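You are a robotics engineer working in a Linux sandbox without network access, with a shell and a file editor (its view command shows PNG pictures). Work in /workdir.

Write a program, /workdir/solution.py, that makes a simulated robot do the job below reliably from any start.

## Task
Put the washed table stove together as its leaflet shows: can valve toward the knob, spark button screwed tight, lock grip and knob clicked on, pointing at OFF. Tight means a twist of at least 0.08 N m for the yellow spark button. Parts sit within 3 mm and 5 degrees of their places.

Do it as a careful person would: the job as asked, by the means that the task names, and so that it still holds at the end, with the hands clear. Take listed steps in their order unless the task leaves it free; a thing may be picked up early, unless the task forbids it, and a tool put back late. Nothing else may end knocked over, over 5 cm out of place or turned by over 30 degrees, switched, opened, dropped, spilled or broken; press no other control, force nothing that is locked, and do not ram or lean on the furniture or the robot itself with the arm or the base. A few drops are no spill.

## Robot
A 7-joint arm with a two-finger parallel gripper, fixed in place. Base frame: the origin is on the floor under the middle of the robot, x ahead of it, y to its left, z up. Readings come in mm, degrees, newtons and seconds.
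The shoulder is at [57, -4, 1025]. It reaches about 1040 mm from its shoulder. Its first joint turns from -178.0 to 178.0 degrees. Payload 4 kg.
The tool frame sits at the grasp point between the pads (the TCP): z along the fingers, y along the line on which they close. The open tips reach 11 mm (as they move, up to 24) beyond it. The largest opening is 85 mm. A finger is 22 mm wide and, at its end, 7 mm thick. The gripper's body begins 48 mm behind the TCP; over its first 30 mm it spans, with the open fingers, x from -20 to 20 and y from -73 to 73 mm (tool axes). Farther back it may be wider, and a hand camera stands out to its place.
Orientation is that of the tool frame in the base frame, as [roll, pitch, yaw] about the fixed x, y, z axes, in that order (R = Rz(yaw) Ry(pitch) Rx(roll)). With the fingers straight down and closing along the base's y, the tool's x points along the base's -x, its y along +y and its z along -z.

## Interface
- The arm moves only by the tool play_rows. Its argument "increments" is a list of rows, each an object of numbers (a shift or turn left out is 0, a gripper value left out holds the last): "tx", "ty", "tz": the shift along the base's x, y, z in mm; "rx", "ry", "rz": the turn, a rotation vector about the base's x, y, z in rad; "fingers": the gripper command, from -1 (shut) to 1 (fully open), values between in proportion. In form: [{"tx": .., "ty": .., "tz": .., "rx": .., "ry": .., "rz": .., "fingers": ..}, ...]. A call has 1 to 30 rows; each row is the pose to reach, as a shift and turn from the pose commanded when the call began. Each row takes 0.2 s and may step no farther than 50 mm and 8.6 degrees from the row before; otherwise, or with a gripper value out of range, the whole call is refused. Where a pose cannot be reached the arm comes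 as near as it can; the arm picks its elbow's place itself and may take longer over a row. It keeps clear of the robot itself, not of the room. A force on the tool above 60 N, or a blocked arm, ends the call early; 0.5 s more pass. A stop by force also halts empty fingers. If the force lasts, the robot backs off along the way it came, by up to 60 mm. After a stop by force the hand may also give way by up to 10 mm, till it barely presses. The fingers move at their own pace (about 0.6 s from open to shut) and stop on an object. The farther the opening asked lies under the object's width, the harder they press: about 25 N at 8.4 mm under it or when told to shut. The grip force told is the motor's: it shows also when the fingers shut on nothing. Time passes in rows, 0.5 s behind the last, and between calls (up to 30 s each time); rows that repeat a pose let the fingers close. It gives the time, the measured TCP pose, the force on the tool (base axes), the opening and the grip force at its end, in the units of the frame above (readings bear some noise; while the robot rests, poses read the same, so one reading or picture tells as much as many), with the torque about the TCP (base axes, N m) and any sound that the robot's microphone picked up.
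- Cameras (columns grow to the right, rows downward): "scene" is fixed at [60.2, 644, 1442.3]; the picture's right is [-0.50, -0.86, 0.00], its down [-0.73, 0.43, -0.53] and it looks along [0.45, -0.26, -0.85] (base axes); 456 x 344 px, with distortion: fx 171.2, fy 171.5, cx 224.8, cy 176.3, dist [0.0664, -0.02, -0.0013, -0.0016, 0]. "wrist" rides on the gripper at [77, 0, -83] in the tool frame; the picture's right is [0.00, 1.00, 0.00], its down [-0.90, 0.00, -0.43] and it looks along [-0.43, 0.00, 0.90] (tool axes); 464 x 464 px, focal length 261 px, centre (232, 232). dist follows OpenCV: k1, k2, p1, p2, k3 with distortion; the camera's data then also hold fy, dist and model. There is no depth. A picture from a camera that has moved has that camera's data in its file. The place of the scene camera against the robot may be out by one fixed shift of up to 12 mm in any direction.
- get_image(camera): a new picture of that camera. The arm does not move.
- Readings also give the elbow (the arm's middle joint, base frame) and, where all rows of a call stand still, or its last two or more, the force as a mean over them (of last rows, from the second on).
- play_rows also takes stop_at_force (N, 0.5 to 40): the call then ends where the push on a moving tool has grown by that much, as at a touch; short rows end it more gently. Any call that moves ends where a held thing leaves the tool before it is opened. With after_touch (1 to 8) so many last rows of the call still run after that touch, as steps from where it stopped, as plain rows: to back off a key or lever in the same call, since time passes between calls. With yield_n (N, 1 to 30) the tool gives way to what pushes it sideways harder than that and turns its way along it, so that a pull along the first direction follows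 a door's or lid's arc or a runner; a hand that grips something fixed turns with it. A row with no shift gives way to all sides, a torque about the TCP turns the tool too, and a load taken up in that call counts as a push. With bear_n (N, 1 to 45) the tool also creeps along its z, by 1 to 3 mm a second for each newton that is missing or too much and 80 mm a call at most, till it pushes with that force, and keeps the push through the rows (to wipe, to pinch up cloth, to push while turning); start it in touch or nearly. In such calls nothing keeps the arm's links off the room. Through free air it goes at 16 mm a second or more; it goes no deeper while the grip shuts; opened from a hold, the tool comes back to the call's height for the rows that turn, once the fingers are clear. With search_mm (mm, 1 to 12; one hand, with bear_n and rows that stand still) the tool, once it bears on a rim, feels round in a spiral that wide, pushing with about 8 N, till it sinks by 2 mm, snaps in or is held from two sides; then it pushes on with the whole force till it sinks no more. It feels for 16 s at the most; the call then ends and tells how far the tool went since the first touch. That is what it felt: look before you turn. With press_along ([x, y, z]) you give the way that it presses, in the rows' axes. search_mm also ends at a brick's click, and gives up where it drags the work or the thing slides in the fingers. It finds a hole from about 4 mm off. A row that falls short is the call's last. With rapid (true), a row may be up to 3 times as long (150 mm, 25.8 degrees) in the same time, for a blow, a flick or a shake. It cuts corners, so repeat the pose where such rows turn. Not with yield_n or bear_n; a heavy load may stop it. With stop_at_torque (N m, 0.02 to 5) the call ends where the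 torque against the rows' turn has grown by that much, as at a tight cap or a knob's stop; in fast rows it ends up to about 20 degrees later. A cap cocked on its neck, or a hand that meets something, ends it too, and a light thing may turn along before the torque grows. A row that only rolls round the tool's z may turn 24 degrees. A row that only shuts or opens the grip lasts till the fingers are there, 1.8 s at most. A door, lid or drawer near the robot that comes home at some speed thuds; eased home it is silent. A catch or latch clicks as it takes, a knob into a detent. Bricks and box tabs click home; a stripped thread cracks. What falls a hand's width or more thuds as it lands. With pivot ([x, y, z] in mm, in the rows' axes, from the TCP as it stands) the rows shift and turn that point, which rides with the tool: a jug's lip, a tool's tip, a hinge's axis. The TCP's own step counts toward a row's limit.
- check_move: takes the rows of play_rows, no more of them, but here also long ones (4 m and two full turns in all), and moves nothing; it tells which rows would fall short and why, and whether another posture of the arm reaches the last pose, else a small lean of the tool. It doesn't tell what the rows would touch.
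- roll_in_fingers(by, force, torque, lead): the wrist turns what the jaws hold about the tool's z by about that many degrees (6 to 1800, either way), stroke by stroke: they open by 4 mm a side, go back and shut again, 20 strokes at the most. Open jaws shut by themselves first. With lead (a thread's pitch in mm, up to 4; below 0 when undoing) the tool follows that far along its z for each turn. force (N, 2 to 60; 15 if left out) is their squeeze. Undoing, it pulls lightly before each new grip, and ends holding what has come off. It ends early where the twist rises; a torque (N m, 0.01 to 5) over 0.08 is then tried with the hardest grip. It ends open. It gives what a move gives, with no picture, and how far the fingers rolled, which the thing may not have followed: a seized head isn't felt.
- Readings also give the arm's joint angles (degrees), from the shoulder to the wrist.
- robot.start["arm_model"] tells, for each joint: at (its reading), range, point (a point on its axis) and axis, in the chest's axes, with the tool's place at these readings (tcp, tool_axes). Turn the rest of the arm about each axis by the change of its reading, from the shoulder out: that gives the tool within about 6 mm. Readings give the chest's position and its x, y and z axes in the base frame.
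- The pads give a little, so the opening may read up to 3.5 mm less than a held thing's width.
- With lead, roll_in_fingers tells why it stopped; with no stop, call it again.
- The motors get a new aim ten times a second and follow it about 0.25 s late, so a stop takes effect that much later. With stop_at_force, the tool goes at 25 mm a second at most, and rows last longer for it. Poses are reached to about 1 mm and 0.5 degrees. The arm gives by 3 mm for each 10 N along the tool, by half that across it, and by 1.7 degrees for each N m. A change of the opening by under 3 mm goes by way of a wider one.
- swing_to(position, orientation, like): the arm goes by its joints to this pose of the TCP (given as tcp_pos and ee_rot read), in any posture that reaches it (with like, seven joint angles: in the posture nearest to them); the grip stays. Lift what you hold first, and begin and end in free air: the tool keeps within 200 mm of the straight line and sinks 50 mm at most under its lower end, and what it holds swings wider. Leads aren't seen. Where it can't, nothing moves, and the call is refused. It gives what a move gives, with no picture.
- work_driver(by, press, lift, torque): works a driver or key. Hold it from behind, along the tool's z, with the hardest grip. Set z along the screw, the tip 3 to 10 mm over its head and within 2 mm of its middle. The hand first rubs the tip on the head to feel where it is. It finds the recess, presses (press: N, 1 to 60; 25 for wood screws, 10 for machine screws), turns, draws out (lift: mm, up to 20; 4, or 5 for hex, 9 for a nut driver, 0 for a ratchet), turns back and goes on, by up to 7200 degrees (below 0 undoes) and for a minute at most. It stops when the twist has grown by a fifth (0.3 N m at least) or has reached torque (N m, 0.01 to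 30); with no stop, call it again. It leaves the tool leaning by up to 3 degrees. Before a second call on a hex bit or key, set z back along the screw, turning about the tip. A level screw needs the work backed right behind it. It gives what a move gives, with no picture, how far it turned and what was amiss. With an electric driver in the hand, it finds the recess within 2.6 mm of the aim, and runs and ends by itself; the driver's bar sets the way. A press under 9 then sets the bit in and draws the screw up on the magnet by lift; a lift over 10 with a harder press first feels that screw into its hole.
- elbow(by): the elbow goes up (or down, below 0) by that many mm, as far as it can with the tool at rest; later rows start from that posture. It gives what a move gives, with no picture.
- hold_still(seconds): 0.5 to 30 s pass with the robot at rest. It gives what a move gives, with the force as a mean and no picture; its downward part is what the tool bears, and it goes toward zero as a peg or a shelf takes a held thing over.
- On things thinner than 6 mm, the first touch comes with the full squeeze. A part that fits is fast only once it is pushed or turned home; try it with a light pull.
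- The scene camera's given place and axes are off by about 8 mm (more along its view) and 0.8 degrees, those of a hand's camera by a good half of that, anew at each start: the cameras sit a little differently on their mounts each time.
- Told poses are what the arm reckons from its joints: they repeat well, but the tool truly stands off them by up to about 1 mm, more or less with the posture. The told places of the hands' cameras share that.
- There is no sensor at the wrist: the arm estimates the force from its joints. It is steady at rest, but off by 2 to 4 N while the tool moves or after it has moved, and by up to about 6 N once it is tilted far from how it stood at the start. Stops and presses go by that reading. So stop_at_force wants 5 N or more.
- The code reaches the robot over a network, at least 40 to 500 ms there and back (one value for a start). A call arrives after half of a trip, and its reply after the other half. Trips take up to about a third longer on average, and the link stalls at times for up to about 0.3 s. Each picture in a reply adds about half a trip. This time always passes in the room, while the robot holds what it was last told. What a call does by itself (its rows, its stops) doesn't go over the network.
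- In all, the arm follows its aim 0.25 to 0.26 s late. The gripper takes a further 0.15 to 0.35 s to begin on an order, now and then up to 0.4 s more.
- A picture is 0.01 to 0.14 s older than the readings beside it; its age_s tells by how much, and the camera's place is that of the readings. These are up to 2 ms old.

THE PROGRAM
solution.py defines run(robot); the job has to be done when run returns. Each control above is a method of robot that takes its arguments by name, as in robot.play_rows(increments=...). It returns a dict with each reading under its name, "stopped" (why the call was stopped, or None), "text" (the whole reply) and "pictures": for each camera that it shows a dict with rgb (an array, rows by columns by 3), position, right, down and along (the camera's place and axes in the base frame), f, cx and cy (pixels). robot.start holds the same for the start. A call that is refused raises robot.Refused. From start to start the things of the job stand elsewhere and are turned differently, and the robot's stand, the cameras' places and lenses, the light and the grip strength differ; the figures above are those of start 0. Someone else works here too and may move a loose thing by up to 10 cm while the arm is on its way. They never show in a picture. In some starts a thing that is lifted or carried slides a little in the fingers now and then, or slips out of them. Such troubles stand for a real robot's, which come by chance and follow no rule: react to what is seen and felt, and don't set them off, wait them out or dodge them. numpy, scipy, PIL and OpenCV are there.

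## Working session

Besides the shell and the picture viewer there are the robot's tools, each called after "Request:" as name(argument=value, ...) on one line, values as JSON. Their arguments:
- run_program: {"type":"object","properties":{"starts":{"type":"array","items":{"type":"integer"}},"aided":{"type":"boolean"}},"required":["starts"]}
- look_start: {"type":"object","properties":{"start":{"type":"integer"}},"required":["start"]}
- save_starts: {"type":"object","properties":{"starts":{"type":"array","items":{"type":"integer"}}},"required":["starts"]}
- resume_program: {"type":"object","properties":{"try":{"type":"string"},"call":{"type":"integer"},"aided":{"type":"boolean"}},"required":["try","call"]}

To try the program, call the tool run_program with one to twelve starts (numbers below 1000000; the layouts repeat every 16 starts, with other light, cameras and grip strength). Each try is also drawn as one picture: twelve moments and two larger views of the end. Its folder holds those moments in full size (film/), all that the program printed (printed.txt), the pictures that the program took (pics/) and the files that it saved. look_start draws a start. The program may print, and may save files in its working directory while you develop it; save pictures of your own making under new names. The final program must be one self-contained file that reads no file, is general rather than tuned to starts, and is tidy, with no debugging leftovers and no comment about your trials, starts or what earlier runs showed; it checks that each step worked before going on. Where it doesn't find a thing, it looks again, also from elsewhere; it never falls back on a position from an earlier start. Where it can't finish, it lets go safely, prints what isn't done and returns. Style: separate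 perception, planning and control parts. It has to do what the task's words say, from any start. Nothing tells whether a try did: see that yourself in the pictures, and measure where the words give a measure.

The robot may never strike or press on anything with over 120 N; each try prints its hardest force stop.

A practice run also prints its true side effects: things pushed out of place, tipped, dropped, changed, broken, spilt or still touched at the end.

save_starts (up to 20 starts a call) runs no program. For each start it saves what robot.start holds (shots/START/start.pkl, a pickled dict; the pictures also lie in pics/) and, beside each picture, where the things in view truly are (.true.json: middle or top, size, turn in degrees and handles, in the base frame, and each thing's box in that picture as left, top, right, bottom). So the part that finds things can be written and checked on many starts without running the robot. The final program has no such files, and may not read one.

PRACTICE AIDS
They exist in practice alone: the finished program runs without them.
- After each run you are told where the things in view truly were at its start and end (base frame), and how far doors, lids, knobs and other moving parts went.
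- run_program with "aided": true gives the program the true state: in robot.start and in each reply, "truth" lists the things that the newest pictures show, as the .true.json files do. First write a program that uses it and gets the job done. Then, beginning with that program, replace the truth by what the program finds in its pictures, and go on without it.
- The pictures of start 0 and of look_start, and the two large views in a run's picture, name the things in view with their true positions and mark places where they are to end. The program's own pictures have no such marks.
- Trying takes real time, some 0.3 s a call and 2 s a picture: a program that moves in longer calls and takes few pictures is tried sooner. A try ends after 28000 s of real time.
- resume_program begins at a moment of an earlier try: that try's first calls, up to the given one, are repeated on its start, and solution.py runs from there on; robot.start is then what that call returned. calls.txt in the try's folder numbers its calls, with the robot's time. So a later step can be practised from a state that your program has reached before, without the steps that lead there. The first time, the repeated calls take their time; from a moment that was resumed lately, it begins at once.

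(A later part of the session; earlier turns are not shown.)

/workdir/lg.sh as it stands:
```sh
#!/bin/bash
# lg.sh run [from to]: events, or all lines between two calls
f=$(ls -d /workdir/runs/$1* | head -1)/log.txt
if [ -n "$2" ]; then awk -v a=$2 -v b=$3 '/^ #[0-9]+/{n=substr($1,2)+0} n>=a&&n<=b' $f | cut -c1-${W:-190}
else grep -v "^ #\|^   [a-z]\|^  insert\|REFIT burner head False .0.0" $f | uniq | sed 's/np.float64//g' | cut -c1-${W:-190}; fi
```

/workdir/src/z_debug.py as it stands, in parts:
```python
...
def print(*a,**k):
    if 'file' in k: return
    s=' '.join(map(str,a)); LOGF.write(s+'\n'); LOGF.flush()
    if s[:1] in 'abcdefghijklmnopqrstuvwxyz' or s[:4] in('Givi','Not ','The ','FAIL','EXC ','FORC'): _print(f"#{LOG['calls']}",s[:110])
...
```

Request:
run_program(starts=[72,73,74,75,76,77,78,79,80,81])

```text
start 72: the program ran to its end; ended at 920 s after 456 calls; force stops 0; side effects: none; picture: runs/022_start72/film.png
truly, at the start (base frame, mm): red stove case middle [323.0, 489.0, 777.0], turned -43.0 degrees; steel drip pan middle [133.0, 693.0, 749.0], turned -40.0 degrees; grey burner head middle [174.0, 384.0, 757.0], turned -44.0 degrees; brass burner cap middle [116.0, 431.0, 748.0], turned -45.0 degrees; black wind ring middle [36.0, 483.0, 753.0], turned 40.0 degrees; pot support middle [107.0, 360.0, 764.0], turned -56.0 degrees; pot support middle [221.0, 351.0, 764.0], turned -131.0 degrees; pot support middle [348.0, 231.0, 764.0], turned -127.0 degrees; pot support middle [455.0, 33.0, 764.0], turned 135.0 degrees; grey can cradle middle [484.0, 320.0, 754.0], turned -63.0 degrees; orange gas can middle [402.0, 180.0, 805.0], turned -141.0 degrees; black can cover middle [676.0, 276.0, 762.0], turned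 62.0 degrees; green battery middle [523.0, 213.0, 765.0], turned -125.0 degrees; gas knob middle [272.0, 244.0, 749.0], turned 173.0 degrees; blue lock grip middle [595.0, 172.0, 752.0], turned 155.0 degrees; yellow spark button middle [422.0, 98.0, 753.0], turned 32.0 degrees
truly, at the end (base frame, mm): red stove case middle [323.0, 489.0, 777.0], turned -43.0 degrees; steel drip pan middle [295.0, 535.0, 807.0], turned -134.0 degrees; grey burner head middle [293.0, 534.0, 815.0], turned -42.0 degrees; brass burner cap middle [294.0, 534.0, 834.0], turned -43.0 degrees; black wind ring middle [295.0, 534.0, 815.0], turned -82.0 degrees; pot support middle [227.0, 533.0, 826.0], turned -178.0 degrees; pot support middle [362.0, 536.0, 826.0], turned 2.0 degrees; pot support middle [296.0, 468.0, 826.0], turned -88.0 degrees; pot support middle [293.0, 602.0, 826.0], turned 92.0 degrees; black can cover middle [412.0, 448.0, 816.0], turned 137.0 degrees; gas knob middle [360.0, 354.0, 808.0], turned -45.0 degrees; blue lock grip middle [260.0, 420.0, 811.0], turned 65.0 degrees; yellow spark button middle [317.0, 392.0, 812.0], turned 37.0 degrees; stove leaflet middle [547.0, 614.0, 873.0], turned -39.0 degrees
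#42 drip pan: it slipped out of the fingers
#456 end: cpu 82 wall 1311 rss 335

start 73: the program ran to its end; ended at 914 s after 530 calls; force stops 0; side effects: none; picture: runs/022_start73/film.png
truly, at the start (base frame, mm): red stove case middle [333.0, 548.0, 777.0], turned -40.0 degrees; steel drip pan middle [173.0, 771.0, 749.0], turned -51.0 degrees; grey burner head middle [-57.0, 607.0, 757.0], turned 119.0 degrees; brass burner cap middle [128.0, 476.0, 748.0], turned -103.0 degrees; black wind ring middle [59.0, 547.0, 753.0], turned -43.0 degrees; pot support middle [317.0, 329.0, 764.0], turned -9.0 degrees; pot support middle [174.0, 405.0, 764.0], turned 90.0 degrees; pot support middle [265.0, 263.0, 764.0], turned 120.0 degrees; pot support middle [478.0, 214.0, 764.0], turned -32.0 degrees; grey can cradle middle [516.0, 414.0, 754.0], turned -36.0 degrees; orange gas can middle [417.0, 276.0, 805.0], turned -60.0 degrees; black can cover middle [598.0, 322.0, 762.0], turned -45.0 degrees; green battery middle [457.0, 84.0, 765.0], turned 36.0 degrees; gas knob middle [372.0, 201.0, 749.0], turned -78.0 degrees; blue lock grip middle [709.0, 324.0, 752.0], turned -86.0 degrees; yellow spark button middle [483.0, 125.0, 753.0], turned -17.0 degrees
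truly, at the end (base frame, mm): red stove case middle [333.0, 548.0, 777.0], turned -40.0 degrees; steel drip pan middle [301.0, 592.0, 807.0], turned 139.0 degrees; grey burner head middle [301.0, 592.0, 815.0], turned 179.0 degrees; brass burner cap middle [301.0, 592.0, 834.0], turned -104.0 degrees; black wind ring middle [300.0, 592.0, 815.0], turned 117.0 degrees; pot support middle [368.0, 597.0, 826.0], turned 5.0 degrees; pot support middle [233.0, 587.0, 826.0], turned -176.0 degrees; pot support middle [306.0, 525.0, 826.0], turned -86.0 degrees; pot support middle [296.0, 659.0, 826.0], turned 94.0 degrees; black can cover middle [424.0, 513.0, 816.0], turned -40.0 degrees; gas knob middle [378.0, 415.0, 808.0], turned -41.0 degrees; blue lock grip middle [274.0, 476.0, 811.0], turned -86.0 degrees; yellow spark button middle [332.0, 451.0, 812.0], turned -15.0 degrees; stove leaflet middle [527.0, 764.0, 873.0], turned -40.0 degrees
#43 drip pan: it slipped out of the fingers
#82 burner head: it is not where it was
#479 gas knob: it has slid in the fingers
#529 end: cpu 95 wall 1403 rss 336

start 74: the program ran to its end; ended at 781 s after 425 calls; force stops 0; side effects: none; picture: runs/022_start74/film.png
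truly, at the start (base frame, mm): red stove case middle [409.0, 402.0, 777.0], turned -45.0 degrees; steel drip pan middle [173.0, 638.0, 749.0], turned 39.0 degrees; grey burner head middle [43.0, 533.0, 762.0], turned -20.0 degrees; brass burner cap middle [192.0, 368.0, 748.0], turned -46.0 degrees; black wind ring middle [132.0, 448.0, 753.0], turned -47.0 degrees; pot support middle [118.0, 358.0, 764.0], turned -44.0 degrees; pot support middle [323.0, 229.0, 764.0], turned -124.0 degrees; pot support middle [360.0, 118.0, 764.0], turned -173.0 degrees; pot support middle [227.0, 291.0, 764.0], turned -90.0 degrees; grey can cradle middle [642.0, 297.0, 754.0], turned -51.0 degrees; orange gas can middle [469.0, 111.0, 805.0], turned -61.0 degrees; black can cover middle [713.0, 160.0, 762.0], turned 48.0 degrees; green battery middle [280.0, 182.0, 765.0], turned -37.0 degrees; gas knob middle [418.0, 178.0, 749.0], turned 59.0 degrees; blue lock grip middle [571.0, 140.0, 752.0], turned -4.0 degrees; yellow spark button middle [461.0, 10.0, 753.0], turned 34.0 degrees
truly, at the end (base frame, mm): red stove case middle [409.0, 402.0, 777.0], turned -46.0 degrees; steel drip pan middle [381.0, 449.0, 807.0], turned -46.0 degrees; grey burner head middle [381.0, 449.0, 815.0], turned -20.0 degrees; brass burner cap middle [381.0, 449.0, 834.0], turned -46.0 degrees; black wind ring middle [381.0, 450.0, 815.0], turned -48.0 degrees; pot support middle [448.0, 448.0, 826.0], turned 0.0 degrees; pot support middle [383.0, 517.0, 826.0], turned 89.0 degrees; pot support middle [379.0, 382.0, 826.0], turned -91.0 degrees; pot support middle [314.0, 451.0, 826.0], turned 179.0 degrees; black can cover middle [496.0, 359.0, 816.0], turned 134.0 degrees; gas knob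 middle [441.0, 266.0, 808.0], turned -45.0 degrees; blue lock grip middle [344.0, 335.0, 811.0], turned -95.0 degrees; yellow spark button middle [399.0, 306.0, 812.0], turned 35.0 degrees; stove leaflet middle [556.0, 646.0, 873.0], turned -39.0 degrees; stained membrane filter middle [704.0, 11.0, 816.0], turned -45.0 degrees
#425 end: cpu 76 wall 1175 rss 335

start 75: the program ran to its end; ended at 848 s after 442 calls; force stops 0; side effects: none; picture: runs/022_start75/film.png
truly, at the start (base frame, mm): red stove case middle [427.0, 560.0, 777.0], turned -48.0 degrees; steel drip pan middle [270.0, 799.0, 749.0], turned -142.0 degrees; grey burner head middle [30.0, 651.0, 757.0], turned -160.0 degrees; brass burner cap middle [206.0, 506.0, 748.0], turned -19.0 degrees; black wind ring middle [152.0, 621.0, 753.0], turned -151.0 degrees; pot support middle [368.0, 340.0, 764.0], turned 37.0 degrees; pot support middle [315.0, 454.0, 764.0], turned -48.0 degrees; pot support middle [270.0, 414.0, 764.0], turned 117.0 degrees; pot support middle [328.0, 371.0, 764.0], turned -132.0 degrees; grey can cradle middle [638.0, 395.0, 754.0], turned -44.0 degrees; orange gas can middle [528.0, 330.0, 805.0], turned -65.0 degrees; black can cover middle [768.0, 339.0, 762.0], turned 125.0 degrees; green battery middle [638.0, 560.0, 765.0], turned 54.0 degrees; gas knob middle [412.0, 261.0, 749.0], turned 102.0 degrees; blue lock grip middle [574.0, 210.0, 752.0], turned -136.0 degrees; yellow spark button middle [657.0, 214.0, 753.0], turned 125.0 degrees
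truly, at the end (base frame, mm): red stove case middle [427.0, 560.0, 777.0], turned -48.0 degrees; steel drip pan middle [402.0, 609.0, 807.0], turned 132.0 degrees; grey burner head middle [402.0, 607.0, 815.0], turned 99.0 degrees; brass burner cap middle [402.0, 608.0, 834.0], turned -105.0 degrees; black wind ring middle [403.0, 608.0, 815.0], turned -76.0 degrees; pot support middle [398.0, 542.0, 826.0], turned -92.0 degrees; pot support middle [406.0, 676.0, 826.0], turned 87.0 degrees; pot support middle [335.0, 613.0, 826.0], turned 177.0 degrees; pot support middle [469.0, 605.0, 826.0], turned -3.0 degrees; black can cover middle [512.0, 513.0, 816.0], turned 132.0 degrees; gas knob middle [453.0, 423.0, 808.0], turned -48.0 degrees; blue lock grip middle [359.0, 497.0, 811.0], turned 134.0 degrees; yellow spark button middle [413.0, 465.0, 812.0], turned 127.0 degrees; stove leaflet middle [674.0, 730.0, 873.0], turned -43.0 degrees; stained membrane filter middle [739.0, 187.0, 816.0], turned -45.0 degrees
#107 wind ring: it is not where it was
#442 end: cpu 77 wall 1233 rss 331

start 76: the program ran to its end; ended at 1007 s after 513 calls; force stops 0; side effects: none; picture: runs/022_start76/film.png
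truly, at the start (base frame, mm): red stove case middle [402.0, 563.0, 777.0], turned -47.0 degrees; steel drip pan middle [230.0, 789.0, 749.0], turned -47.0 degrees; grey burner head middle [44.0, 682.0, 762.0], turned -30.0 degrees; brass burner cap middle [182.0, 462.0, 748.0], turned -90.0 degrees; black wind ring middle [153.0, 618.0, 753.0], turned 43.0 degrees; pot support middle [263.0, 437.0, 764.0], turned 5.0 degrees; pot support middle [261.0, 358.0, 764.0], turned -65.0 degrees; pot support middle [481.0, 208.0, 764.0], turned 24.0 degrees; pot support middle [228.0, 510.0, 764.0], turned 144.0 degrees; grey can cradle middle [574.0, 439.0, 754.0], turned -45.0 degrees; orange gas can middle [458.0, 304.0, 805.0], turned 149.0 degrees; black can cover middle [714.0, 332.0, 762.0], turned 31.0 degrees; green battery middle [570.0, 226.0, 765.0], turned 122.0 degrees; gas knob middle [349.0, 274.0, 749.0], turned -148.0 degrees; blue lock grip middle [562.0, 309.0, 752.0], turned -130.0 degrees; yellow spark button middle [635.0, 185.0, 753.0], turned -130.0 degrees
truly, at the end (base frame, mm): red stove case middle [402.0, 563.0, 777.0], turned -47.0 degrees; steel drip pan middle [377.0, 611.0, 807.0], turned -47.0 degrees; grey burner head middle [376.0, 610.0, 815.0], turned -149.0 degrees; brass burner cap middle [376.0, 610.0, 834.0], turned -88.0 degrees; black wind ring middle [377.0, 610.0, 815.0], turned -62.0 degrees; pot support middle [443.0, 608.0, 826.0], turned -2.0 degrees; pot support middle [309.0, 613.0, 826.0], turned 179.0 degrees; pot support middle [374.0, 544.0, 826.0], turned -92.0 degrees; pot support middle [379.0, 678.0, 826.0], turned 88.0 degrees; black can cover middle [489.0, 517.0, 816.0], turned 133.0 degrees; gas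 knob middle [431.0, 426.0, 808.0], turned -47.0 degrees; blue lock grip middle [335.0, 498.0, 811.0], turned 140.0 degrees; yellow spark button middle [390.0, 467.0, 812.0], turned -128.0 degrees; stove leaflet middle [586.0, 723.0, 873.0], turned -44.0 degrees
#513 end: cpu 215 wall 1600 rss 334

start 77: the program ran to its end; ended at 1176 s after 543 calls; force stops 0; side effects: none; picture: runs/022_start77/film.png
truly, at the start (base frame, mm): red stove case middle [407.0, 624.0, 777.0], turned -39.0 degrees; steel drip pan middle [217.0, 847.0, 749.0], turned -53.0 degrees; grey burner head middle [35.0, 723.0, 757.0], turned 130.0 degrees; brass burner cap middle [165.0, 513.0, 748.0], turned -106.0 degrees; black wind ring middle [124.0, 662.0, 753.0], turned -44.0 degrees; pot support middle [247.0, 544.0, 764.0], turned 17.0 degrees; pot support middle [350.0, 422.0, 764.0], turned 21.0 degrees; pot support middle [269.0, 448.0, 764.0], turned -89.0 degrees; pot support middle [500.0, 217.0, 764.0], turned -85.0 degrees; grey can cradle middle [594.0, 488.0, 754.0], turned -47.0 degrees; orange gas can middle [492.0, 336.0, 805.0], turned -90.0 degrees; black can cover middle [771.0, 456.0, 762.0], turned 79.0 degrees; green battery middle [540.0, 171.0, 765.0], turned 131.0 degrees; gas knob middle [391.0, 353.0, 749.0], turned -28.0 degrees; blue lock grip middle [638.0, 314.0, 752.0], turned 124.0 degrees; yellow spark button middle [424.0, 267.0, 753.0], turned -6.0 degrees
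truly, at the end (base frame, mm): red stove case middle [407.0, 624.0, 777.0], turned -39.0 degrees; steel drip pan middle [373.0, 666.0, 807.0], turned -129.0 degrees; grey burner head middle [375.0, 666.0, 815.0], turned -27.0 degrees; brass burner cap middle [375.0, 667.0, 834.0], turned 0.0 degrees; black wind ring middle [372.0, 666.0, 815.0], turned 14.0 degrees; pot support middle [366.0, 734.0, 826.0], turned 96.0 degrees; pot support middle [306.0, 659.0, 826.0], turned -174.0 degrees; pot support middle [381.0, 600.0, 826.0], turned -84.0 degrees; pot support middle [440.0, 674.0, 826.0], turned 6.0 degrees; black can cover middle [498.0, 591.0, 816.0], turned 141.0 degrees; gas knob middle [455.0, 492.0, 808.0], turned -38.0 degrees; blue lock grip middle [350.0, 550.0, 811.0], turned 35.0 degrees; yellow spark button middle [409.0, 527.0, 812.0], turned 9.0 degrees; stove leaflet middle [561.0, 854.0, 873.0], turned -53.0 degrees
#362 gas can: it is not where it was
#543 end: cpu 435 wall 1821 rss 531

start 78: the program ran to its end; ended at 723 s after 404 calls; force stops 0; side effects: none; picture: runs/022_start78/film.png
truly, at the start (base frame, mm): red stove case middle [287.0, 587.0, 777.0], turned -47.0 degrees; steel drip pan middle [88.0, 806.0, 749.0], turned -112.0 degrees; grey burner head middle [-120.0, 686.0, 757.0], turned -47.0 degrees; brass burner cap middle [65.0, 492.0, 748.0], turned -56.0 degrees; black wind ring middle [24.0, 592.0, 753.0], turned 57.0 degrees; pot support middle [244.0, 362.0, 764.0], turned -167.0 degrees; pot support middle [141.0, 526.0, 764.0], turned -51.0 degrees; pot support middle [188.0, 465.0, 764.0], turned -60.0 degrees; pot support middle [432.0, 253.0, 764.0], turned 90.0 degrees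; grey can cradle middle [496.0, 476.0, 754.0], turned -46.0 degrees; orange gas can middle [384.0, 356.0, 805.0], turned -56.0 degrees; black can cover middle [575.0, 331.0, 762.0], turned 161.0 degrees; green battery middle [374.0, 183.0, 765.0], turned 177.0 degrees; gas knob middle [293.0, 301.0, 749.0], turned -91.0 degrees; blue lock grip middle [457.0, 198.0, 752.0], turned 101.0 degrees; yellow spark button middle [414.0, 154.0, 753.0], turned 164.0 degrees
truly, at the end (base frame, mm): red stove case middle [287.0, 587.0, 777.0], turned -47.0 degrees; steel drip pan middle [262.0, 634.0, 807.0], turned -137.0 degrees; grey burner head middle [261.0, 634.0, 815.0], turned -47.0 degrees; brass burner cap middle [261.0, 634.0, 834.0], turned -57.0 degrees; black wind ring middle [262.0, 634.0, 815.0], turned -62.0 degrees; pot support middle [195.0, 637.0, 826.0], turned 178.0 degrees; pot support middle [260.0, 568.0, 826.0], turned -92.0 degrees; pot support middle [330.0, 631.0, 826.0], turned -2.0 degrees; pot support middle [265.0, 702.0, 826.0], turned 88.0 degrees; black can cover middle [373.0, 542.0, 816.0], turned 133.0 degrees; gas knob middle [316.0, 450.0, 808.0], turned -48.0 degrees; blue lock grip middle [220.0, 522.0, 811.0], turned 86.0 degrees; yellow spark button middle [275.0, 491.0, 812.0], turned -135.0 degrees; stove leaflet middle [477.0, 794.0, 873.0], turned -44.0 degrees
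#404 end: cpu 70 wall 1096 rss 331

start 79: the program ran to its end; ended at 821 s after 438 calls; force stops 0; side effects: none; picture: runs/022_start79/film.png
truly, at the start (base frame, mm): red stove case middle [451.0, 512.0, 777.0], turned -40.0 degrees; steel drip pan middle [261.0, 733.0, 749.0], turned 46.0 degrees; grey burner head middle [112.0, 682.0, 757.0], turned -27.0 degrees; brass burner cap middle [365.0, 301.0, 748.0], turned 13.0 degrees; black wind ring middle [174.0, 561.0, 753.0], turned 81.0 degrees; pot support middle [86.0, 508.0, 764.0], turned -50.0 degrees; pot support middle [203.0, 441.0, 764.0], turned 0.0 degrees; pot support middle [331.0, 361.0, 764.0], turned -127.0 degrees; pot support middle [497.0, 143.0, 764.0], turned -129.0 degrees; grey can cradle middle [617.0, 373.0, 754.0], turned -45.0 degrees; orange gas can middle [498.0, 259.0, 805.0], turned 31.0 degrees; black can cover middle [680.0, 235.0, 762.0], turned -159.0 degrees; green battery middle [580.0, 132.0, 765.0], turned 137.0 degrees; gas knob middle [441.0, 168.0, 749.0], turned -124.0 degrees; blue lock grip middle [590.0, 175.0, 752.0], turned 29.0 degrees; yellow spark button middle [588.0, 61.0, 753.0], turned -126.0 degrees
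truly, at the end (base frame, mm): red stove case middle [451.0, 512.0, 777.0], turned -40.0 degrees; steel drip pan middle [419.0, 558.0, 807.0], turned 140.0 degrees; grey burner head middle [419.0, 556.0, 815.0], turned -99.0 degrees; brass burner cap middle [419.0, 556.0, 834.0], turned 11.0 degrees; black wind ring middle [418.0, 557.0, 815.0], turned -128.0 degrees; pot support middle [424.0, 491.0, 826.0], turned -85.0 degrees; pot support middle [485.0, 563.0, 826.0], turned 5.0 degrees; pot support middle [352.0, 553.0, 826.0], turned -176.0 degrees; pot support middle [413.0, 625.0, 826.0], turned 95.0 degrees; black can cover middle [541.0, 477.0, 816.0], turned 140.0 degrees; gas knob middle [496.0, 380.0, 808.0], turned -40.0 degrees; blue lock grip middle [392.0, 440.0, 811.0], turned -61.0 degrees; yellow spark button middle [450.0, 416.0, 812.0], turned -124.0 degrees; stove leaflet middle [572.0, 771.0, 873.0], turned -38.0 degrees; stained membrane filter middle [739.0, 117.0, 816.0], turned -45.0 degrees
#438 end: cpu 101 wall 1255 rss 343

start 80: the program ran to its end; ended at 803 s after 413 calls; force stops 0; side effects: none; picture: runs/022_start80/film.png
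truly, at the start (base frame, mm): red stove case middle [446.0, 595.0, 777.0], turned -48.0 degrees; steel drip pan middle [260.0, 789.0, 749.0], turned -39.0 degrees; grey burner head middle [73.0, 751.0, 757.0], turned 56.0 degrees; brass burner cap middle [216.0, 549.0, 748.0], turned -147.0 degrees; black wind ring middle [161.0, 624.0, 753.0], turned -45.0 degrees; pot support middle [115.0, 555.0, 764.0], turned 137.0 degrees; pot support middle [412.0, 385.0, 764.0], turned 33.0 degrees; pot support middle [262.0, 479.0, 764.0], turned -30.0 degrees; pot support middle [398.0, 287.0, 764.0], turned -142.0 degrees; grey can cradle middle [625.0, 462.0, 754.0], turned -49.0 degrees; orange gas can middle [475.0, 329.0, 805.0], turned -149.0 degrees; black can cover middle [774.0, 379.0, 762.0], turned 92.0 degrees; green battery middle [301.0, 382.0, 765.0], turned 35.0 degrees; gas knob middle [438.0, 211.0, 749.0], turned 173.0 degrees; blue lock grip middle [611.0, 258.0, 752.0], turned -21.0 degrees; yellow spark button middle [536.0, 402.0, 753.0], turned -59.0 degrees
truly, at the end (base frame, mm): red stove case middle [446.0, 595.0, 777.0], turned -48.0 degrees; steel drip pan middle [420.0, 642.0, 807.0], turned -48.0 degrees; grey burner head middle [420.0, 642.0, 815.0], turned 53.0 degrees; brass burner cap middle [420.0, 642.0, 834.0], turned 137.0 degrees; black wind ring middle [419.0, 642.0, 815.0], turned -180.0 degrees; pot support middle [424.0, 710.0, 826.0], turned 87.0 degrees; pot support middle [417.0, 575.0, 826.0], turned -93.0 degrees; pot support middle [486.0, 640.0, 826.0], turned -3.0 degrees; pot support middle [353.0, 646.0, 826.0], turned 177.0 degrees; black can cover middle [531.0, 547.0, 816.0], turned 132.0 degrees; gas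 knob middle [473.0, 457.0, 808.0], turned -49.0 degrees; blue lock grip middle [378.0, 530.0, 811.0], turned -111.0 degrees; yellow spark button middle [433.0, 499.0, 812.0], turned -57.0 degrees; stove leaflet middle [648.0, 726.0, 873.0], turned -48.0 degrees
#413 end: cpu 84 wall 1182 rss 336

start 81: the program ran to its end; ended at 902 s after 492 calls; force stops 0; side effects: none; picture: runs/022_start81/film.png
truly, at the start (base frame, mm): red stove case middle [320.0, 587.0, 777.0], turned -44.0 degrees; steel drip pan middle [102.0, 811.0, 749.0], turned -44.0 degrees; grey burner head middle [-46.0, 756.0, 757.0], turned -1.0 degrees; brass burner cap middle [98.0, 509.0, 748.0], turned 43.0 degrees; black wind ring middle [2.0, 607.0, 753.0], turned -48.0 degrees; pot support middle [-136.0, 647.0, 764.0], turned -33.0 degrees; pot support middle [370.0, 286.0, 764.0], turned 84.0 degrees; pot support middle [319.0, 352.0, 764.0], turned -83.0 degrees; pot support middle [197.0, 416.0, 764.0], turned 116.0 degrees; grey can cradle middle [566.0, 463.0, 754.0], turned 137.0 degrees; orange gas can middle [483.0, 317.0, 805.0], turned -44.0 degrees; black can cover middle [673.0, 304.0, 762.0], turned -40.0 degrees; green battery middle [488.0, 167.0, 765.0], turned -118.0 degrees; gas knob middle [325.0, 229.0, 749.0], turned 122.0 degrees; blue lock grip middle [414.0, 141.0, 752.0], turned 173.0 degrees; yellow spark button middle [428.0, 260.0, 753.0], turned 178.0 degrees
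truly, at the end (base frame, mm): red stove case middle [320.0, 587.0, 777.0], turned -44.0 degrees; steel drip pan middle [291.0, 633.0, 807.0], turned 137.0 degrees; grey burner head middle [290.0, 633.0, 815.0], turned 34.0 degrees; brass burner cap middle [290.0, 632.0, 834.0], turned -138.0 degrees; black wind ring middle [292.0, 634.0, 815.0], turned -80.0 degrees; pot support middle [224.0, 632.0, 826.0], turned -178.0 degrees; pot support middle [358.0, 636.0, 826.0], turned 2.0 degrees; pot support middle [289.0, 701.0, 826.0], turned 92.0 degrees; pot support middle [293.0, 567.0, 826.0], turned -88.0 degrees; black can cover middle [409.0, 546.0, 816.0], turned -44.0 degrees; gas knob middle [357.0, 452.0, 808.0], turned -44.0 degrees; blue lock grip middle [257.0, 518.0, 811.0], turned 173.0 degrees; yellow spark button middle [313.0, 491.0, 812.0], turned 179.0 degrees; stove leaflet middle [485.0, 797.0, 873.0], turned -52.0 degrees
#42 drip pan: it slipped out of the fingers
#74 drip pan: it slipped out of the fingers
#216 pot support: it slipped out of the fingers
#491 end: cpu 116 wall 1326 rss 329
```

```bash
cd /workdir
ls runs/022_start72; cat tmp/judge.py; for d in runs/022*; do echo "$(basename $d) snaps $(grep -c "snap" $d/log.txt) pops $(grep -c "pop" $d/log.txt) thud $(grep -c thud $d/log.txt) crack $(grep -c crack $d/log.txt) tight $(grep -c 'twist at the wrist rose' $d/log.txt) INSERTfail $(grep -c 'INSERT.*False' $d/log.txt) again $(grep -c FIND_STOVE_AGAIN $d/log.txt) reviews $(grep -c REVIEW $d/log.txt) seek $(grep -c SEEK $d/log.txt) centre $(grep -c CENTRE $d/log.txt)"; done
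```

```text
calls.txt
film
film.png
log.txt
pics
printed.txt
shots.pkl
solution.py
# judge.py run-prefix : last truth of each part in the stove frame against the nominal seats (aided runs)
from dev2 import *
for d in sorted(glob.glob(f'/workdir/runs/{sys.argv[1]}*')):
    R=Run(os.path.basename(d)); W=unpack(R.D['last'],room=R.room); out=[]
    last={}
    for x in R.S:
        for t in x['truth'] or []: last[t['name'],t.get('id',t.get('key',''))]=t
    tc=[t for x in R.S for t in x['truth'] or [] if 'stove case' in t['name']][-1]; C=flat(*tc['centre'][:2],740,yaw_of(W.case.pose))
    for th in W.things:
        if not th.seat: continue
        host={CAP:shift(*BURNER_AT,DECK),RING:shift(*BURNER_AT,DECK)}.get(th.kind)
        if th.kind is SUPPORT: host=next(t for t in W.things if t.kind is PAN).seat.pose
        want=C@(host if host is not None else np.eye(4))@th.seat.pose; mid=carry(want,th.kind.middle); best=None
        for x in R.S:
            for t in x['truth'] or []:
                if any(k in t['name'] and K is th.kind for k,K in KEY.items()) and np.linalg.norm(mid-t['centre'])<25: best=t
        if not best: out.append(th.kind.name[-5:]+':?'); continue
        e=C[:3,:3].T@(np.array(best['centre'])-mid); dy=wrap(best['yaw']-yaw_of(want)-90*(th.kind is KNOB),th.kind.period) if th.kind.period else 0
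        out+=[f"{th.kind.name[-4:]}({e[0]:.1f},{e[1]:.1f},{e[2]:.1f}|{best['tilt']-tilt_of(want):.0f},{dy:.0f})"]*bool(np.linalg.norm(e)>1.9 or abs(dy)>2 or abs(best['tilt']-tilt_of(want))>2)
    print(d[-7:],' '.join(out).replace('-0.0','0').replace('0.0','0').replace('-0,','0,').replace('-0)','0)'))
022_start72 snaps 2 pops 0 thud 1 crack 0 tight 2 INSERTfail 0 again 0 reviews 2 seek 0 centre 1
022_start73 snaps 2 pops 0 thud 0 crack 0 tight 2 INSERTfail 2 again 0 reviews 4 seek 0 centre 1
022_start74 snaps 2 pops 0 thud 0 crack 0 tight 2 INSERTfail 0 again 0 reviews 1 seek 0 centre 1
022_start75 snaps 2 pops 0 thud 0 crack 0 tight 2 INSERTfail 0 again 0 reviews 2 seek 0 centre 1
022_start76 snaps 2 pops 0 thud 0 crack 0 tight 2 INSERTfail 1 again 0 reviews 2 seek 0 centre 1
022_start77 snaps 2 pops 0 thud 0 crack 0 tight 2 INSERTfail 0 again 0 reviews 10 seek 1 centre 1
022_start78 snaps 2 pops 0 thud 0 crack 0 tight 2 INSERTfail 0 again 0 reviews 1 seek 0 centre 1
022_start79 snaps 2 pops 0 thud 0 crack 0 tight 2 INSERTfail 0 again 0 reviews 1 seek 0 centre 1
022_start80 snaps 2 pops 0 thud 0 crack 0 tight 2 INSERTfail 0 again 0 reviews 2 seek 0 centre 1
022_start81 snaps 2 pops 0 thud 0 crack 0 tight 2 INSERTfail 0 again 0 reviews 4 seek 0 centre 1
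```

```bash
cd /workdir && for s in 76 77 73; do echo == $s; W=175 ./lg.sh 022_start$s | grep -v "REFUSED\|^PLAN.*drop [0-9]*  \[\|SLID\|CENTRE" | head -40; done
```

```text
== 76
MOUNT [ 2.6  0.  -4.2 -0.1 -0.1  0.3] case [402.8 564.6 739.1   0.    0.  -47. ] bias [0.4, -0.31, -0.28] lost []
   SITS pot support False [0.44, 1.0] [0.7, 0.4] [0.49, 1.0] [1.0, 1.5] tilt 0.1
  REVIEW #150
   RECOVER pot support 0.65 34s seats 4 [(0.65, 2), (0.64, 2), (0.64, 2), (0.64, 2), (0.64, 2), (0.64, 2)] at [-99.2, 62.0, 86.8] tilt 2.9
   RECOVER pot support 0.65 13s seats 4 [(0.65, 2), (0.65, 2), (0.65, 2), (0.65, 2), (0.63, 2), (0.24, 164)] at [-99.3, 62.0, 86.7] tilt 2.5
   REFIT stove case 0.4 [0.52, 0.25] [0.2, 0.3, 0.0, 0.0, 0.0, -0.0] tilt 0.0
   REFIT stove case 0.43 [0.55, 0.25] [0.2, 0.4, 0.0, 0.0, 0.0, -0.0] tilt 0.0
  INSERT can cover True 14 calls
  INSERT spark button False 14 calls
  INSERT spark button True 38 calls
   SITS spark button False [0.72, 1.0] [0.9, 0.1] [0.84, 1.0] [2.9, 2.2] tilt 0.0
  REVIEW #497
   SITS pot support False [0.46, 1.0] [0.4, 0.6] [0.58, 1.0] [2.8, 0.8] tilt 0.1
   RECOVER pot support 0.59 34s seats 1 [(0.59, 0), (0.59, 0), (0.59, 0), (0.58, 0), (0.58, 0), (0.58, 0)] at [-5.8, 60.0, 88.4] tilt 0.9
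   RECOVER pot support 0.58 59s seats 1 [(0.58, 0), (0.58, 0), (0.58, 0), (0.58, 0), (0.57, 0), (0.57, 0)] at [-5.8, 60.1, 88.1] tilt 0.9
end: cpu 215 wall 1600 rss 334
== 77
  SEEK #31
  REVIEW #31
   RECOVER battery 0.01 3s seats 0 [(0.01, 97), (-0.3, 32), (-0.34, 155), (-0.34, 144), (-0.34, 148), (-0.49, 75)] at [-0.0, -0.1, 24.8] tilt 0.0
  REVIEW #39
   RECOVER battery 0.0 4s seats 0 [(-0.19, 60), (-0.19, 62), (-0.19, 65), (-0.19, 49), (-0.22, 95), (-0.25, 77)] at [0.3, -0.0, 24.8] tilt 0.0
  REVIEW #48
   RECOVER battery 0.0 2s seats 0 [(-0.3, 118), (-0.3, 118), (-0.3, 57), (-0.47, 56), (-0.94, 0), (-0.94, 0)] at [0.1, 0.1, 24.8] tilt 0.0
  REVIEW #54
   RECOVER battery 0.0 3s seats 0 [(-0.14, 152), (-0.14, 153), (-0.3, 29), (-0.65, 74), (-0.9, 76), (-0.94, 0)] at [0.3, 0.3, 24.8] tilt 0.0
  REVIEW #63
   RECOVER battery 0.01 4s seats 0 [(0.01, 15), (0.0, 22), (0.0, 86), (0.0, 85), (0.0, 24), (0.0, 95)] at [0.0, -0.1, 24.8] tilt 0.0
  REVIEW #69
   RECOVER battery 0.59 4s seats 0 [(0.59, 0), (0.59, 0), (0.59, 0), (0.59, 0), (0.59, 0), (0.45, 19)] at [388.2, -269.3, 24.8] tilt 0.0
   RECOVER battery 0.62 6s seats 0 [(0.62, 0), (0.62, 0), (0.62, 0), (0.62, 0), (0.62, 0), (0.62, 0)] at [388.3, -269.6, 24.8] tilt 0.0
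MOUNT [-10.4   0.2  -5.7  -0.1  -0.2  -0.3] case [406.9 623.6 740.2   0.    0.  -38.8] bias [0.49, -0.46, 0.05] lost []
   REFIT burner head 0.0 [0.0, 1.0] [0.0, 0.0, 0.0, 0.0, 0.0, 0.0] tilt 0.1
   REFIT pot support 0.39 [0.39, 1.0] [-0.0, -0.1, 0.0, -0.0, -0.0, -0.1] tilt 0.0
   SITS pot support False [0.41, 1.0] [0.4, 0.1] [0.44, 1.0] [1.2, 0.2] tilt 0.3
  REVIEW #208
   RECOVER pot support 0.61 35s seats 4 [(0.58, 1), (0.58, 1), (0.58, 1), (0.57, 1), (0.57, 1), (0.57, 1)] at [-101.5, 60.0, 85.6] tilt 0.3
   RECOVER pot support 0.6 63s seats 4 [(0.56, 1), (0.55, 1), (0.55, 1), (0.55, 1), (0.55, 1), (0.55, 1)] at [-101.5, 59.9, 85.6] tilt 0.3
   SITS pot support False [0.35, 1.0] [0.8, 0.1] [0.38, 1.0] [2.2, 2.0] tilt 0.3
  REVIEW #299
   RECOVER pot support 0.65 35s seats 1 [(0.6, 1), (0.6, 0), (0.6, 0), (0.58, 0), (0.57, 0), (0.57, 0)] at [-5.8, -35.3, 85.8] tilt 0.2
   RECOVER pot support 0.66 13s seats 1 [(0.57, 0), (0.57, 0), (0.57, 0), (0.57, 0), (0.57, 0), (0.36, 8)] at [-5.9, -35.2, 85.8] tilt 0.3
   SITS pot support False [0.41, 1.0] [0.4, 0.7] [0.47, 1.0] [1.3, 1.1] tilt 0.3
   SITS pot support False [0.43, 1.0] [0.4, 0.2] [0.45, 1.0] [0.9, 0.3] tilt 0.3
   RECOVER pot support 0.5 34s seats 2 [(0.5, 0), (0.49, 0), (0.49, 0), (0.48, 0), (0.48, 5), (0.46, 0)] at [-101.2, 59.7, 86.7] tilt 0.3
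   RECOVER pot support 0.56 59s seats 2 [(0.53, 1), (0.53, 1), (0.53, 1), (0.53, 1), (0.53, 1), (0.53, 1)] at [-101.3, 59.7, 85.6] tilt 0.3
   RECOVER pot support 0.52 33s seats 1 [(0.45, 0), (0.45, 0), (0.45, 0), (0.45, 0), (0.45, 0), (0.44, 0)] at [-6.0, 59.6, 85.4] tilt 0.3
   RECOVER pot support 0.56 58s seats 1 [(0.52, 0), (0.52, 0), (0.52, 0), (0.51, 0), (0.51, 0), (0.51, 0)] at [-6.0, 59.5, 85.4] tilt 0.4
   REFIT gas can 0.23 [0.23, 1.0] [2.0, 0.1, 0.0, 0.0, 0.0, 0.0] tilt 0.0
gas can: it is not where it was
  LET_GO #362
  REVIEW #365
   RECOVER gas can 0.8 1s seats 1 [(0.8, 0), (0.79, 0), (0.79, 0), (0.79, 0), (0.1, 15), (0.1, 15)] at [243.4, -167.0, 64.8] tilt 0.0
   REFIT stove case 0.4 [0.4, 1.0] [0.1, -0.1, 0.0, 0.0, 0.0, -0.0] tilt 0.0
   SITS spark button False [0.56, 1.0] [0.3, 0.1] [0.73, 1.0] [3.3, 2.4] tilt 0.0
   REFIT lock grip 0.44 [0.44, 1.0] [-0.0, 0.0, -0.0, -0.0, -0.0, 0.0] tilt 0.0
  INSERT lock grip True 5 calls
== 73
MOUNT [ 1.4 -3.7 -0.4  0.1  0.2  0. ] case [332.6 548.  739.1   0.    0.  -40.3] bias [-0.54, 0.2, -0.33] lost []
drip pan: it slipped out of the fingers
  LET_GO #43
  REVIEW #46
   RECOVER drip pan 0.89 4s seats 4 [(0.89, 20), (0.89, 20), (0.88, 20), (0.61, 17), (0.54, 16), (0.49, 18)] at [-208.3, 38.7, 50.4] tilt 20.7
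   REFIT burner head 0.11 [0.11, 1.0] [-5.4, 0.2, 0.0, 0.0, 0.0, 0.0] tilt 0.0
burner head: it is not where it was
  LET_GO #82
  REVIEW #85
   RECOVER burner head 0.93 3s seats 1 [(0.93, 0), (0.93, 0), (0.93, 0), (0.92, 0), (0.92, 0), (0.73, 26)] at [-307.4, -201.7, 16.9] tilt 0.0
  INSERT pot support True 5 calls
  INSERT can cover False 14 calls
  INSERT can cover True 11 calls
  INSERT lock grip True 5 calls
  INSERT gas knob False 14 calls
gas knob: it has slid in the fingers
  LET_GO #479
  REVIEW #495
   RECOVER gas knob 0.84 1s seats 1 [(0.84, 1), (0.82, 0), (0.82, 0), (0.82, 0), (0.81, 0), (0.81, 0)] at [256.9, -239.1, 11.0] tilt 1.3
  REVIEW #523
end: cpu 95 wall 1403 rss 336
```

```bash
cd /workdir && cat > tmp/judge2.py <<'E'
# judge2.py < lines "start: case_x case_y yaw | pan head cap ring s s s s cover knob lock button (x y each)"
import sys,numpy as np
B=np.array([-52.5,12.5]); S=[B+67*np.array([np.cos(a),np.sin(a)]) for a in np.radians([45,135,225,315])]
want=[[B]]*4+[S]*4+[[(92.5,31.5)],[(120,-72)],[(2,-93)],[(62,-74)]]; names='pan head cap ring s s s s cover knob lock button'.split()
for l in sys.stdin:
    n,r=l.split(':'); c,p=(np.array(x.split(),float) for x in r.split('|')); p=p.reshape(-1,2)-c[:2]
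    def errs(y):
        a=np.radians(y); q=p@np.array([[np.cos(a),-np.sin(a)],[np.sin(a),np.cos(a)]])
        return np.array([min(np.linalg.norm(x-np.array(w)) for w in ws) for x,ws in zip(q,want)])
    y=min(c[2]+np.arange(-.5,.51,.05),key=lambda y:(errs(y)[9:]**2).sum()); e=errs(y)
    print(n,f'max {e.max():.1f} ({names[e.argmax()]})',np.round(e,1))
E
python tmp/judge2.py <<'E'
72: 323 489 -43 | 295 535 293 534 294 534 295 534 227 533 362 536 296 468 293 602 412 448 360 354 260 420 317 392
73: 333 548 -40 | 301 592 301 592 301 592 300 592 368 597 233 587 306 525 296 659 424 513 378 415 274 476 332 451
74: 409 402 -45.5 | 381 449 381 449 381 449 381 450 448 448 383 517 379 382 314 451 496 359 441 266 344 335 399 306
75: 427 560 -48 | 402 609 402 607 402 608 403 608 398 542 406 676 335 613 469 605 512 513 453 423 359 497 413 465
76: 402 563 -47 | 377 611 376 610 376 610 377 610 443 608 309 613 374 544 379 678 489 517 431 426 335 498 390 467
77: 407 624 -39 | 373 666 375 666 375 667 372 666 366 734 306 659 381 600 440 674 498 591 455 492 350 550 409 527
78: 287 587 -47 | 262 634 261 634 261 634 262 634 195 637 260 568 330 631 265 702 373 542 316 450 220 522 275 491
79: 451 512 -40 | 419 558 419 556 419 556 418 557 424 491 485 563 352 553 413 625 541 477 496 380 392 440 450 416
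80: 446 595 -48 | 420 642 420 642 420 642 419 642 424 710 417 575 486 640 353 646 531 547 473 457 378 530 433 499
81: 320 587 -44 | 291 633 290 633 290 632 292 634 224 632 358 636 289 701 293 567 409 546 357 452 257 518 313 491
E
W=150 ./lg.sh 022_start76 | grep -n "spark" ; grep -n "INSERT spark button False" -B48 runs/022_start76/log.txt | grep -v "pic$" | cut -c1-150 | head -40
```

```text
72 max 1.7 (pan) [1.7 0.6 0.5 1.5 0.7 1.5 1.1 1.5 0.3 0.5 0.5 0.6]
73 max 1.6 (s) [0.5 0.5 0.5 1.2 0.1 1.6 0.5 0.7 1.1 0.5 0.2 0.5]
74 max 1.9 (s) [0.7 0.7 0.7 1.7 0.6 1.9 1.6 1.9 1.2 0.3 0.6 0.3]
75 max 1.7 (s) [1.6 0.8 0.7 1.6 1.4 1.7 1.6 1.5 1.2 0.5 0.3 0.5]
76 max 1.9 (pan) [1.9 0.6 0.6 1.6 0.8 0.8 1.4 1.6 1.  0.1 0.3 0.2]
77 max 2.2 (ring) [1.3 1.2 1.  2.2 1.2 1.6 0.1 0.7 1.  0.6 0.4 0.6]
78 max 2.7 (s) [1.6 0.6 0.6 1.6 1.6 2.3 2.7 2.4 1.3 0.1 0.3 0.2]
79 max 2.8 (s) [2.5 0.5 0.5 1.8 2.3 2.3 2.8 2.8 1.3 0.7 0.3 0.6]
80 max 1.3 (s) [0.3 0.3 0.3 1.  1.1 0.5 1.3 0.4 0.8 0.8 1.1 0.4]
81 max 2.3 (s) [0.7 1.  0.8 2.1 1.1 2.3 1.7 1.8 0.5 0.2 0.5 0.6]
22:PLAN #360 spark button 1s cost 1.4 grip 0.0 w27.6/45.6 lean 0>0 tilt 0>0 drop 0  [436.3, -87.4, 13.5]
23:  INSERT spark button False 14 calls
24:  INSERT spark button True 38 calls
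25:   SITS spark button False [0.72, 1.0] [0.9, 0.1] [0.84, 1.0] [2.9, 2.2] tilt 0.0
554- #359 play_3 t=625 z=890.3 F=[-0.5 -0.4  0.2] w=85.1/0.1 q3=-1 q7=77  
556-   refit stove case 0.55 [0.55, 1.0] [-0.3, -0.1, 0.0, 0.0, 0.0, -0.0] tilt 0.0
557-   sits battery True [0.8, 1.0] [0.5, 0.1] [0.78, 1.0] [1.0, 1.9] tilt 0.0
558-PLAN #360 spark button 1s cost 1.4 grip 0.0 w27.6/45.6 lean 0>0 tilt 0>0 drop 0  [436.3, -87.4, 13.5]
559- #361 play_11 t=629 z=877.1 F=[-0.5  0.1  0.7] w=45.1/0.1 q3=-9 q7=141  
561-   refit spark button 0.8 [0.8, 1.0] [0.2, 0.6, 0.0, 0.0, 0.0, 0.0] tilt 0.0
562- #363 play_5 t=631 z=800.3 F=[-0.5  0.5 -0.1] w=45.1/0.0 q3=-8 q7=140  
564-   refit spark button 0.74 [0.74, 1.0] [-0.8, -0.3, 0.0, 0.0, 0.0, 0.0] tilt 0.0
565- #365 play_2 t=632 z=794.3 F=[-0.3 -0.1  0.3] w=45.1/0.0 q3=-8 q7=140  
566- #366 play_5 t=634 z=781.3 F=[-1.9 -1.1  6.2] w=45.1/0.0 q3=-8 q7=140  
567- #367 play_3 t=636 z=781.5 F=[-2.  -0.3  6.7] w=28.0/43.0 q3=-8 q7=140  
569-   refit spark button 0.64 [0.64, 1.0] [-0.3, 0.3, -0.0, -0.0, -0.0, -0.0] tilt 0.0
570- #369 play_4 t=637 z=792.3 F=[ 0.7 -1.4 -0.2] w=28.0/42.2 q3=-8 q7=140  
571- #370 play_2 t=638 z=806.2 F=[ 0.5 -0.9 -0.1] w=28.0/42.8 q3=-8 q7=140  
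572- #371 play_19 t=643 z=907.8 F=[ 0.1 -0.4  0.4] w=28.0/42.5 q3=-7 q7=104  
574-   held n=109 0.80/0.80 [0.0, -0.0, -0.0] 0.0deg over seat [0.1, 0.5, 68.1] tilt 0.2
575-   refit stove case 0.59 [0.59, 1.0] [0.3, -0.1, 0.0, 0.0, 0.0, 0.1] tilt 0.0
576-   refit stove case 0.58 [0.58, 1.0] [0.3, -0.1, 0.0, 0.0, 0.0, 0.1] tilt 0.0
577- #373 play_3 t=645 z=875.6 F=[-1.5 -0.6  0.7] w=27.5/42.8 q3=-7 q7=103  
579-   held n=109 0.82/0.82 [0.0, -0.0, 0.0] 0.0deg over seat [-0.4, -0.1, 36.0] tilt 0.1
580-   refit stove case 0.62 [0.62, 1.0] [0.1, -0.2, 0.0, 0.0, 0.0, 0.1] tilt 0.0
581-   refit stove case 0.56 [0.56, 1.0] [-0.3, -0.2, 0.0, 0.0, 0.0, 0.1] tilt 0.0
582- #375 play_2 t=646 z=866.9 F=[-0.8 -1.   1.1] w=27.5/42.7 q3=-7 q7=103  
583- #376 play_20 t=650 z=849.7 F=[-0.5 -1.6  1. ] w=27.5/43.2 q3=-7 q7=103 stopped in row 17: the force on the tool changed by as much as was ask 
585-   held n=109 0.84/0.83 [-0.0, -0.0, -0.0] 0.0deg over seat [0.6, -0.1, 9.7] tilt 0.4
586- #378 play_6 t=653 z=866.4 F=[-0.5  0.   1.1] w=27.5/43.1 q3=-8 q7=103  
587- #379 play_20 t=656 z=849.6 F=[-0.6 -0.1  2. ] w=27.5/42.4 q3=-8 q7=102 stopped in row 16: the force on the tool changed by as much as was ask 
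589-   held n=109 0.83/0.83 [0.0, -0.0, 0.0] 0.0deg over seat [1.4, 0.3, 9.7] tilt 0.1
590- #381 play_6 t=659 z=866.8 F=[ 1.1 -1.1  0.1] w=27.5/43.2 q3=-8 q7=103  
591- #382 play_20 t=663 z=849.4 F=[-1.1 -0.9  2.4] w=27.5/43.4 q3=-8 q7=102 stopped in row 16: the force on the tool changed by as much as was ask 
593-   held n=109 0.83/0.83 [0.0, -0.0, -0.0] 0.0deg over seat [-1.4, 0.5, 9.7] tilt 0.1
594- #384 play_6 t=665 z=866.9 F=[-0.2  0.   0.8] w=27.5/43.0 q3=-9 q7=102  
595- #385 play_20 t=669 z=849.3 F=[-1.5 -0.5  3.2] w=27.5/43.1 q3=-9 q7=102 stopped in row 16: the force on the tool changed by as much as was ask 
597-   held n=109 0.84/0.84 [0.0, -0.0, 0.0] 0.0deg over seat [0.4, 1.0, 9.6] tilt 0.1
598- #387 play_6 t=671 z=866.5 F=[-0.4 -0.3  0.9] w=27.5/42.9 q3=-9 q7=102  
599- #388 play_20 t=675 z=849.5 F=[-1.2 -0.8  0.5] w=27.5/42.8 q3=-9 q7=102 stopped in row 17: the force on the tool changed by as much as was ask 
601-   held n=109 0.83/0.83 [-0.0, -0.0, -0.0] 0.0deg over seat [-1.3, -0.1, 9.6] tilt 0.1
602:  INSERT spark button False 14 calls
```

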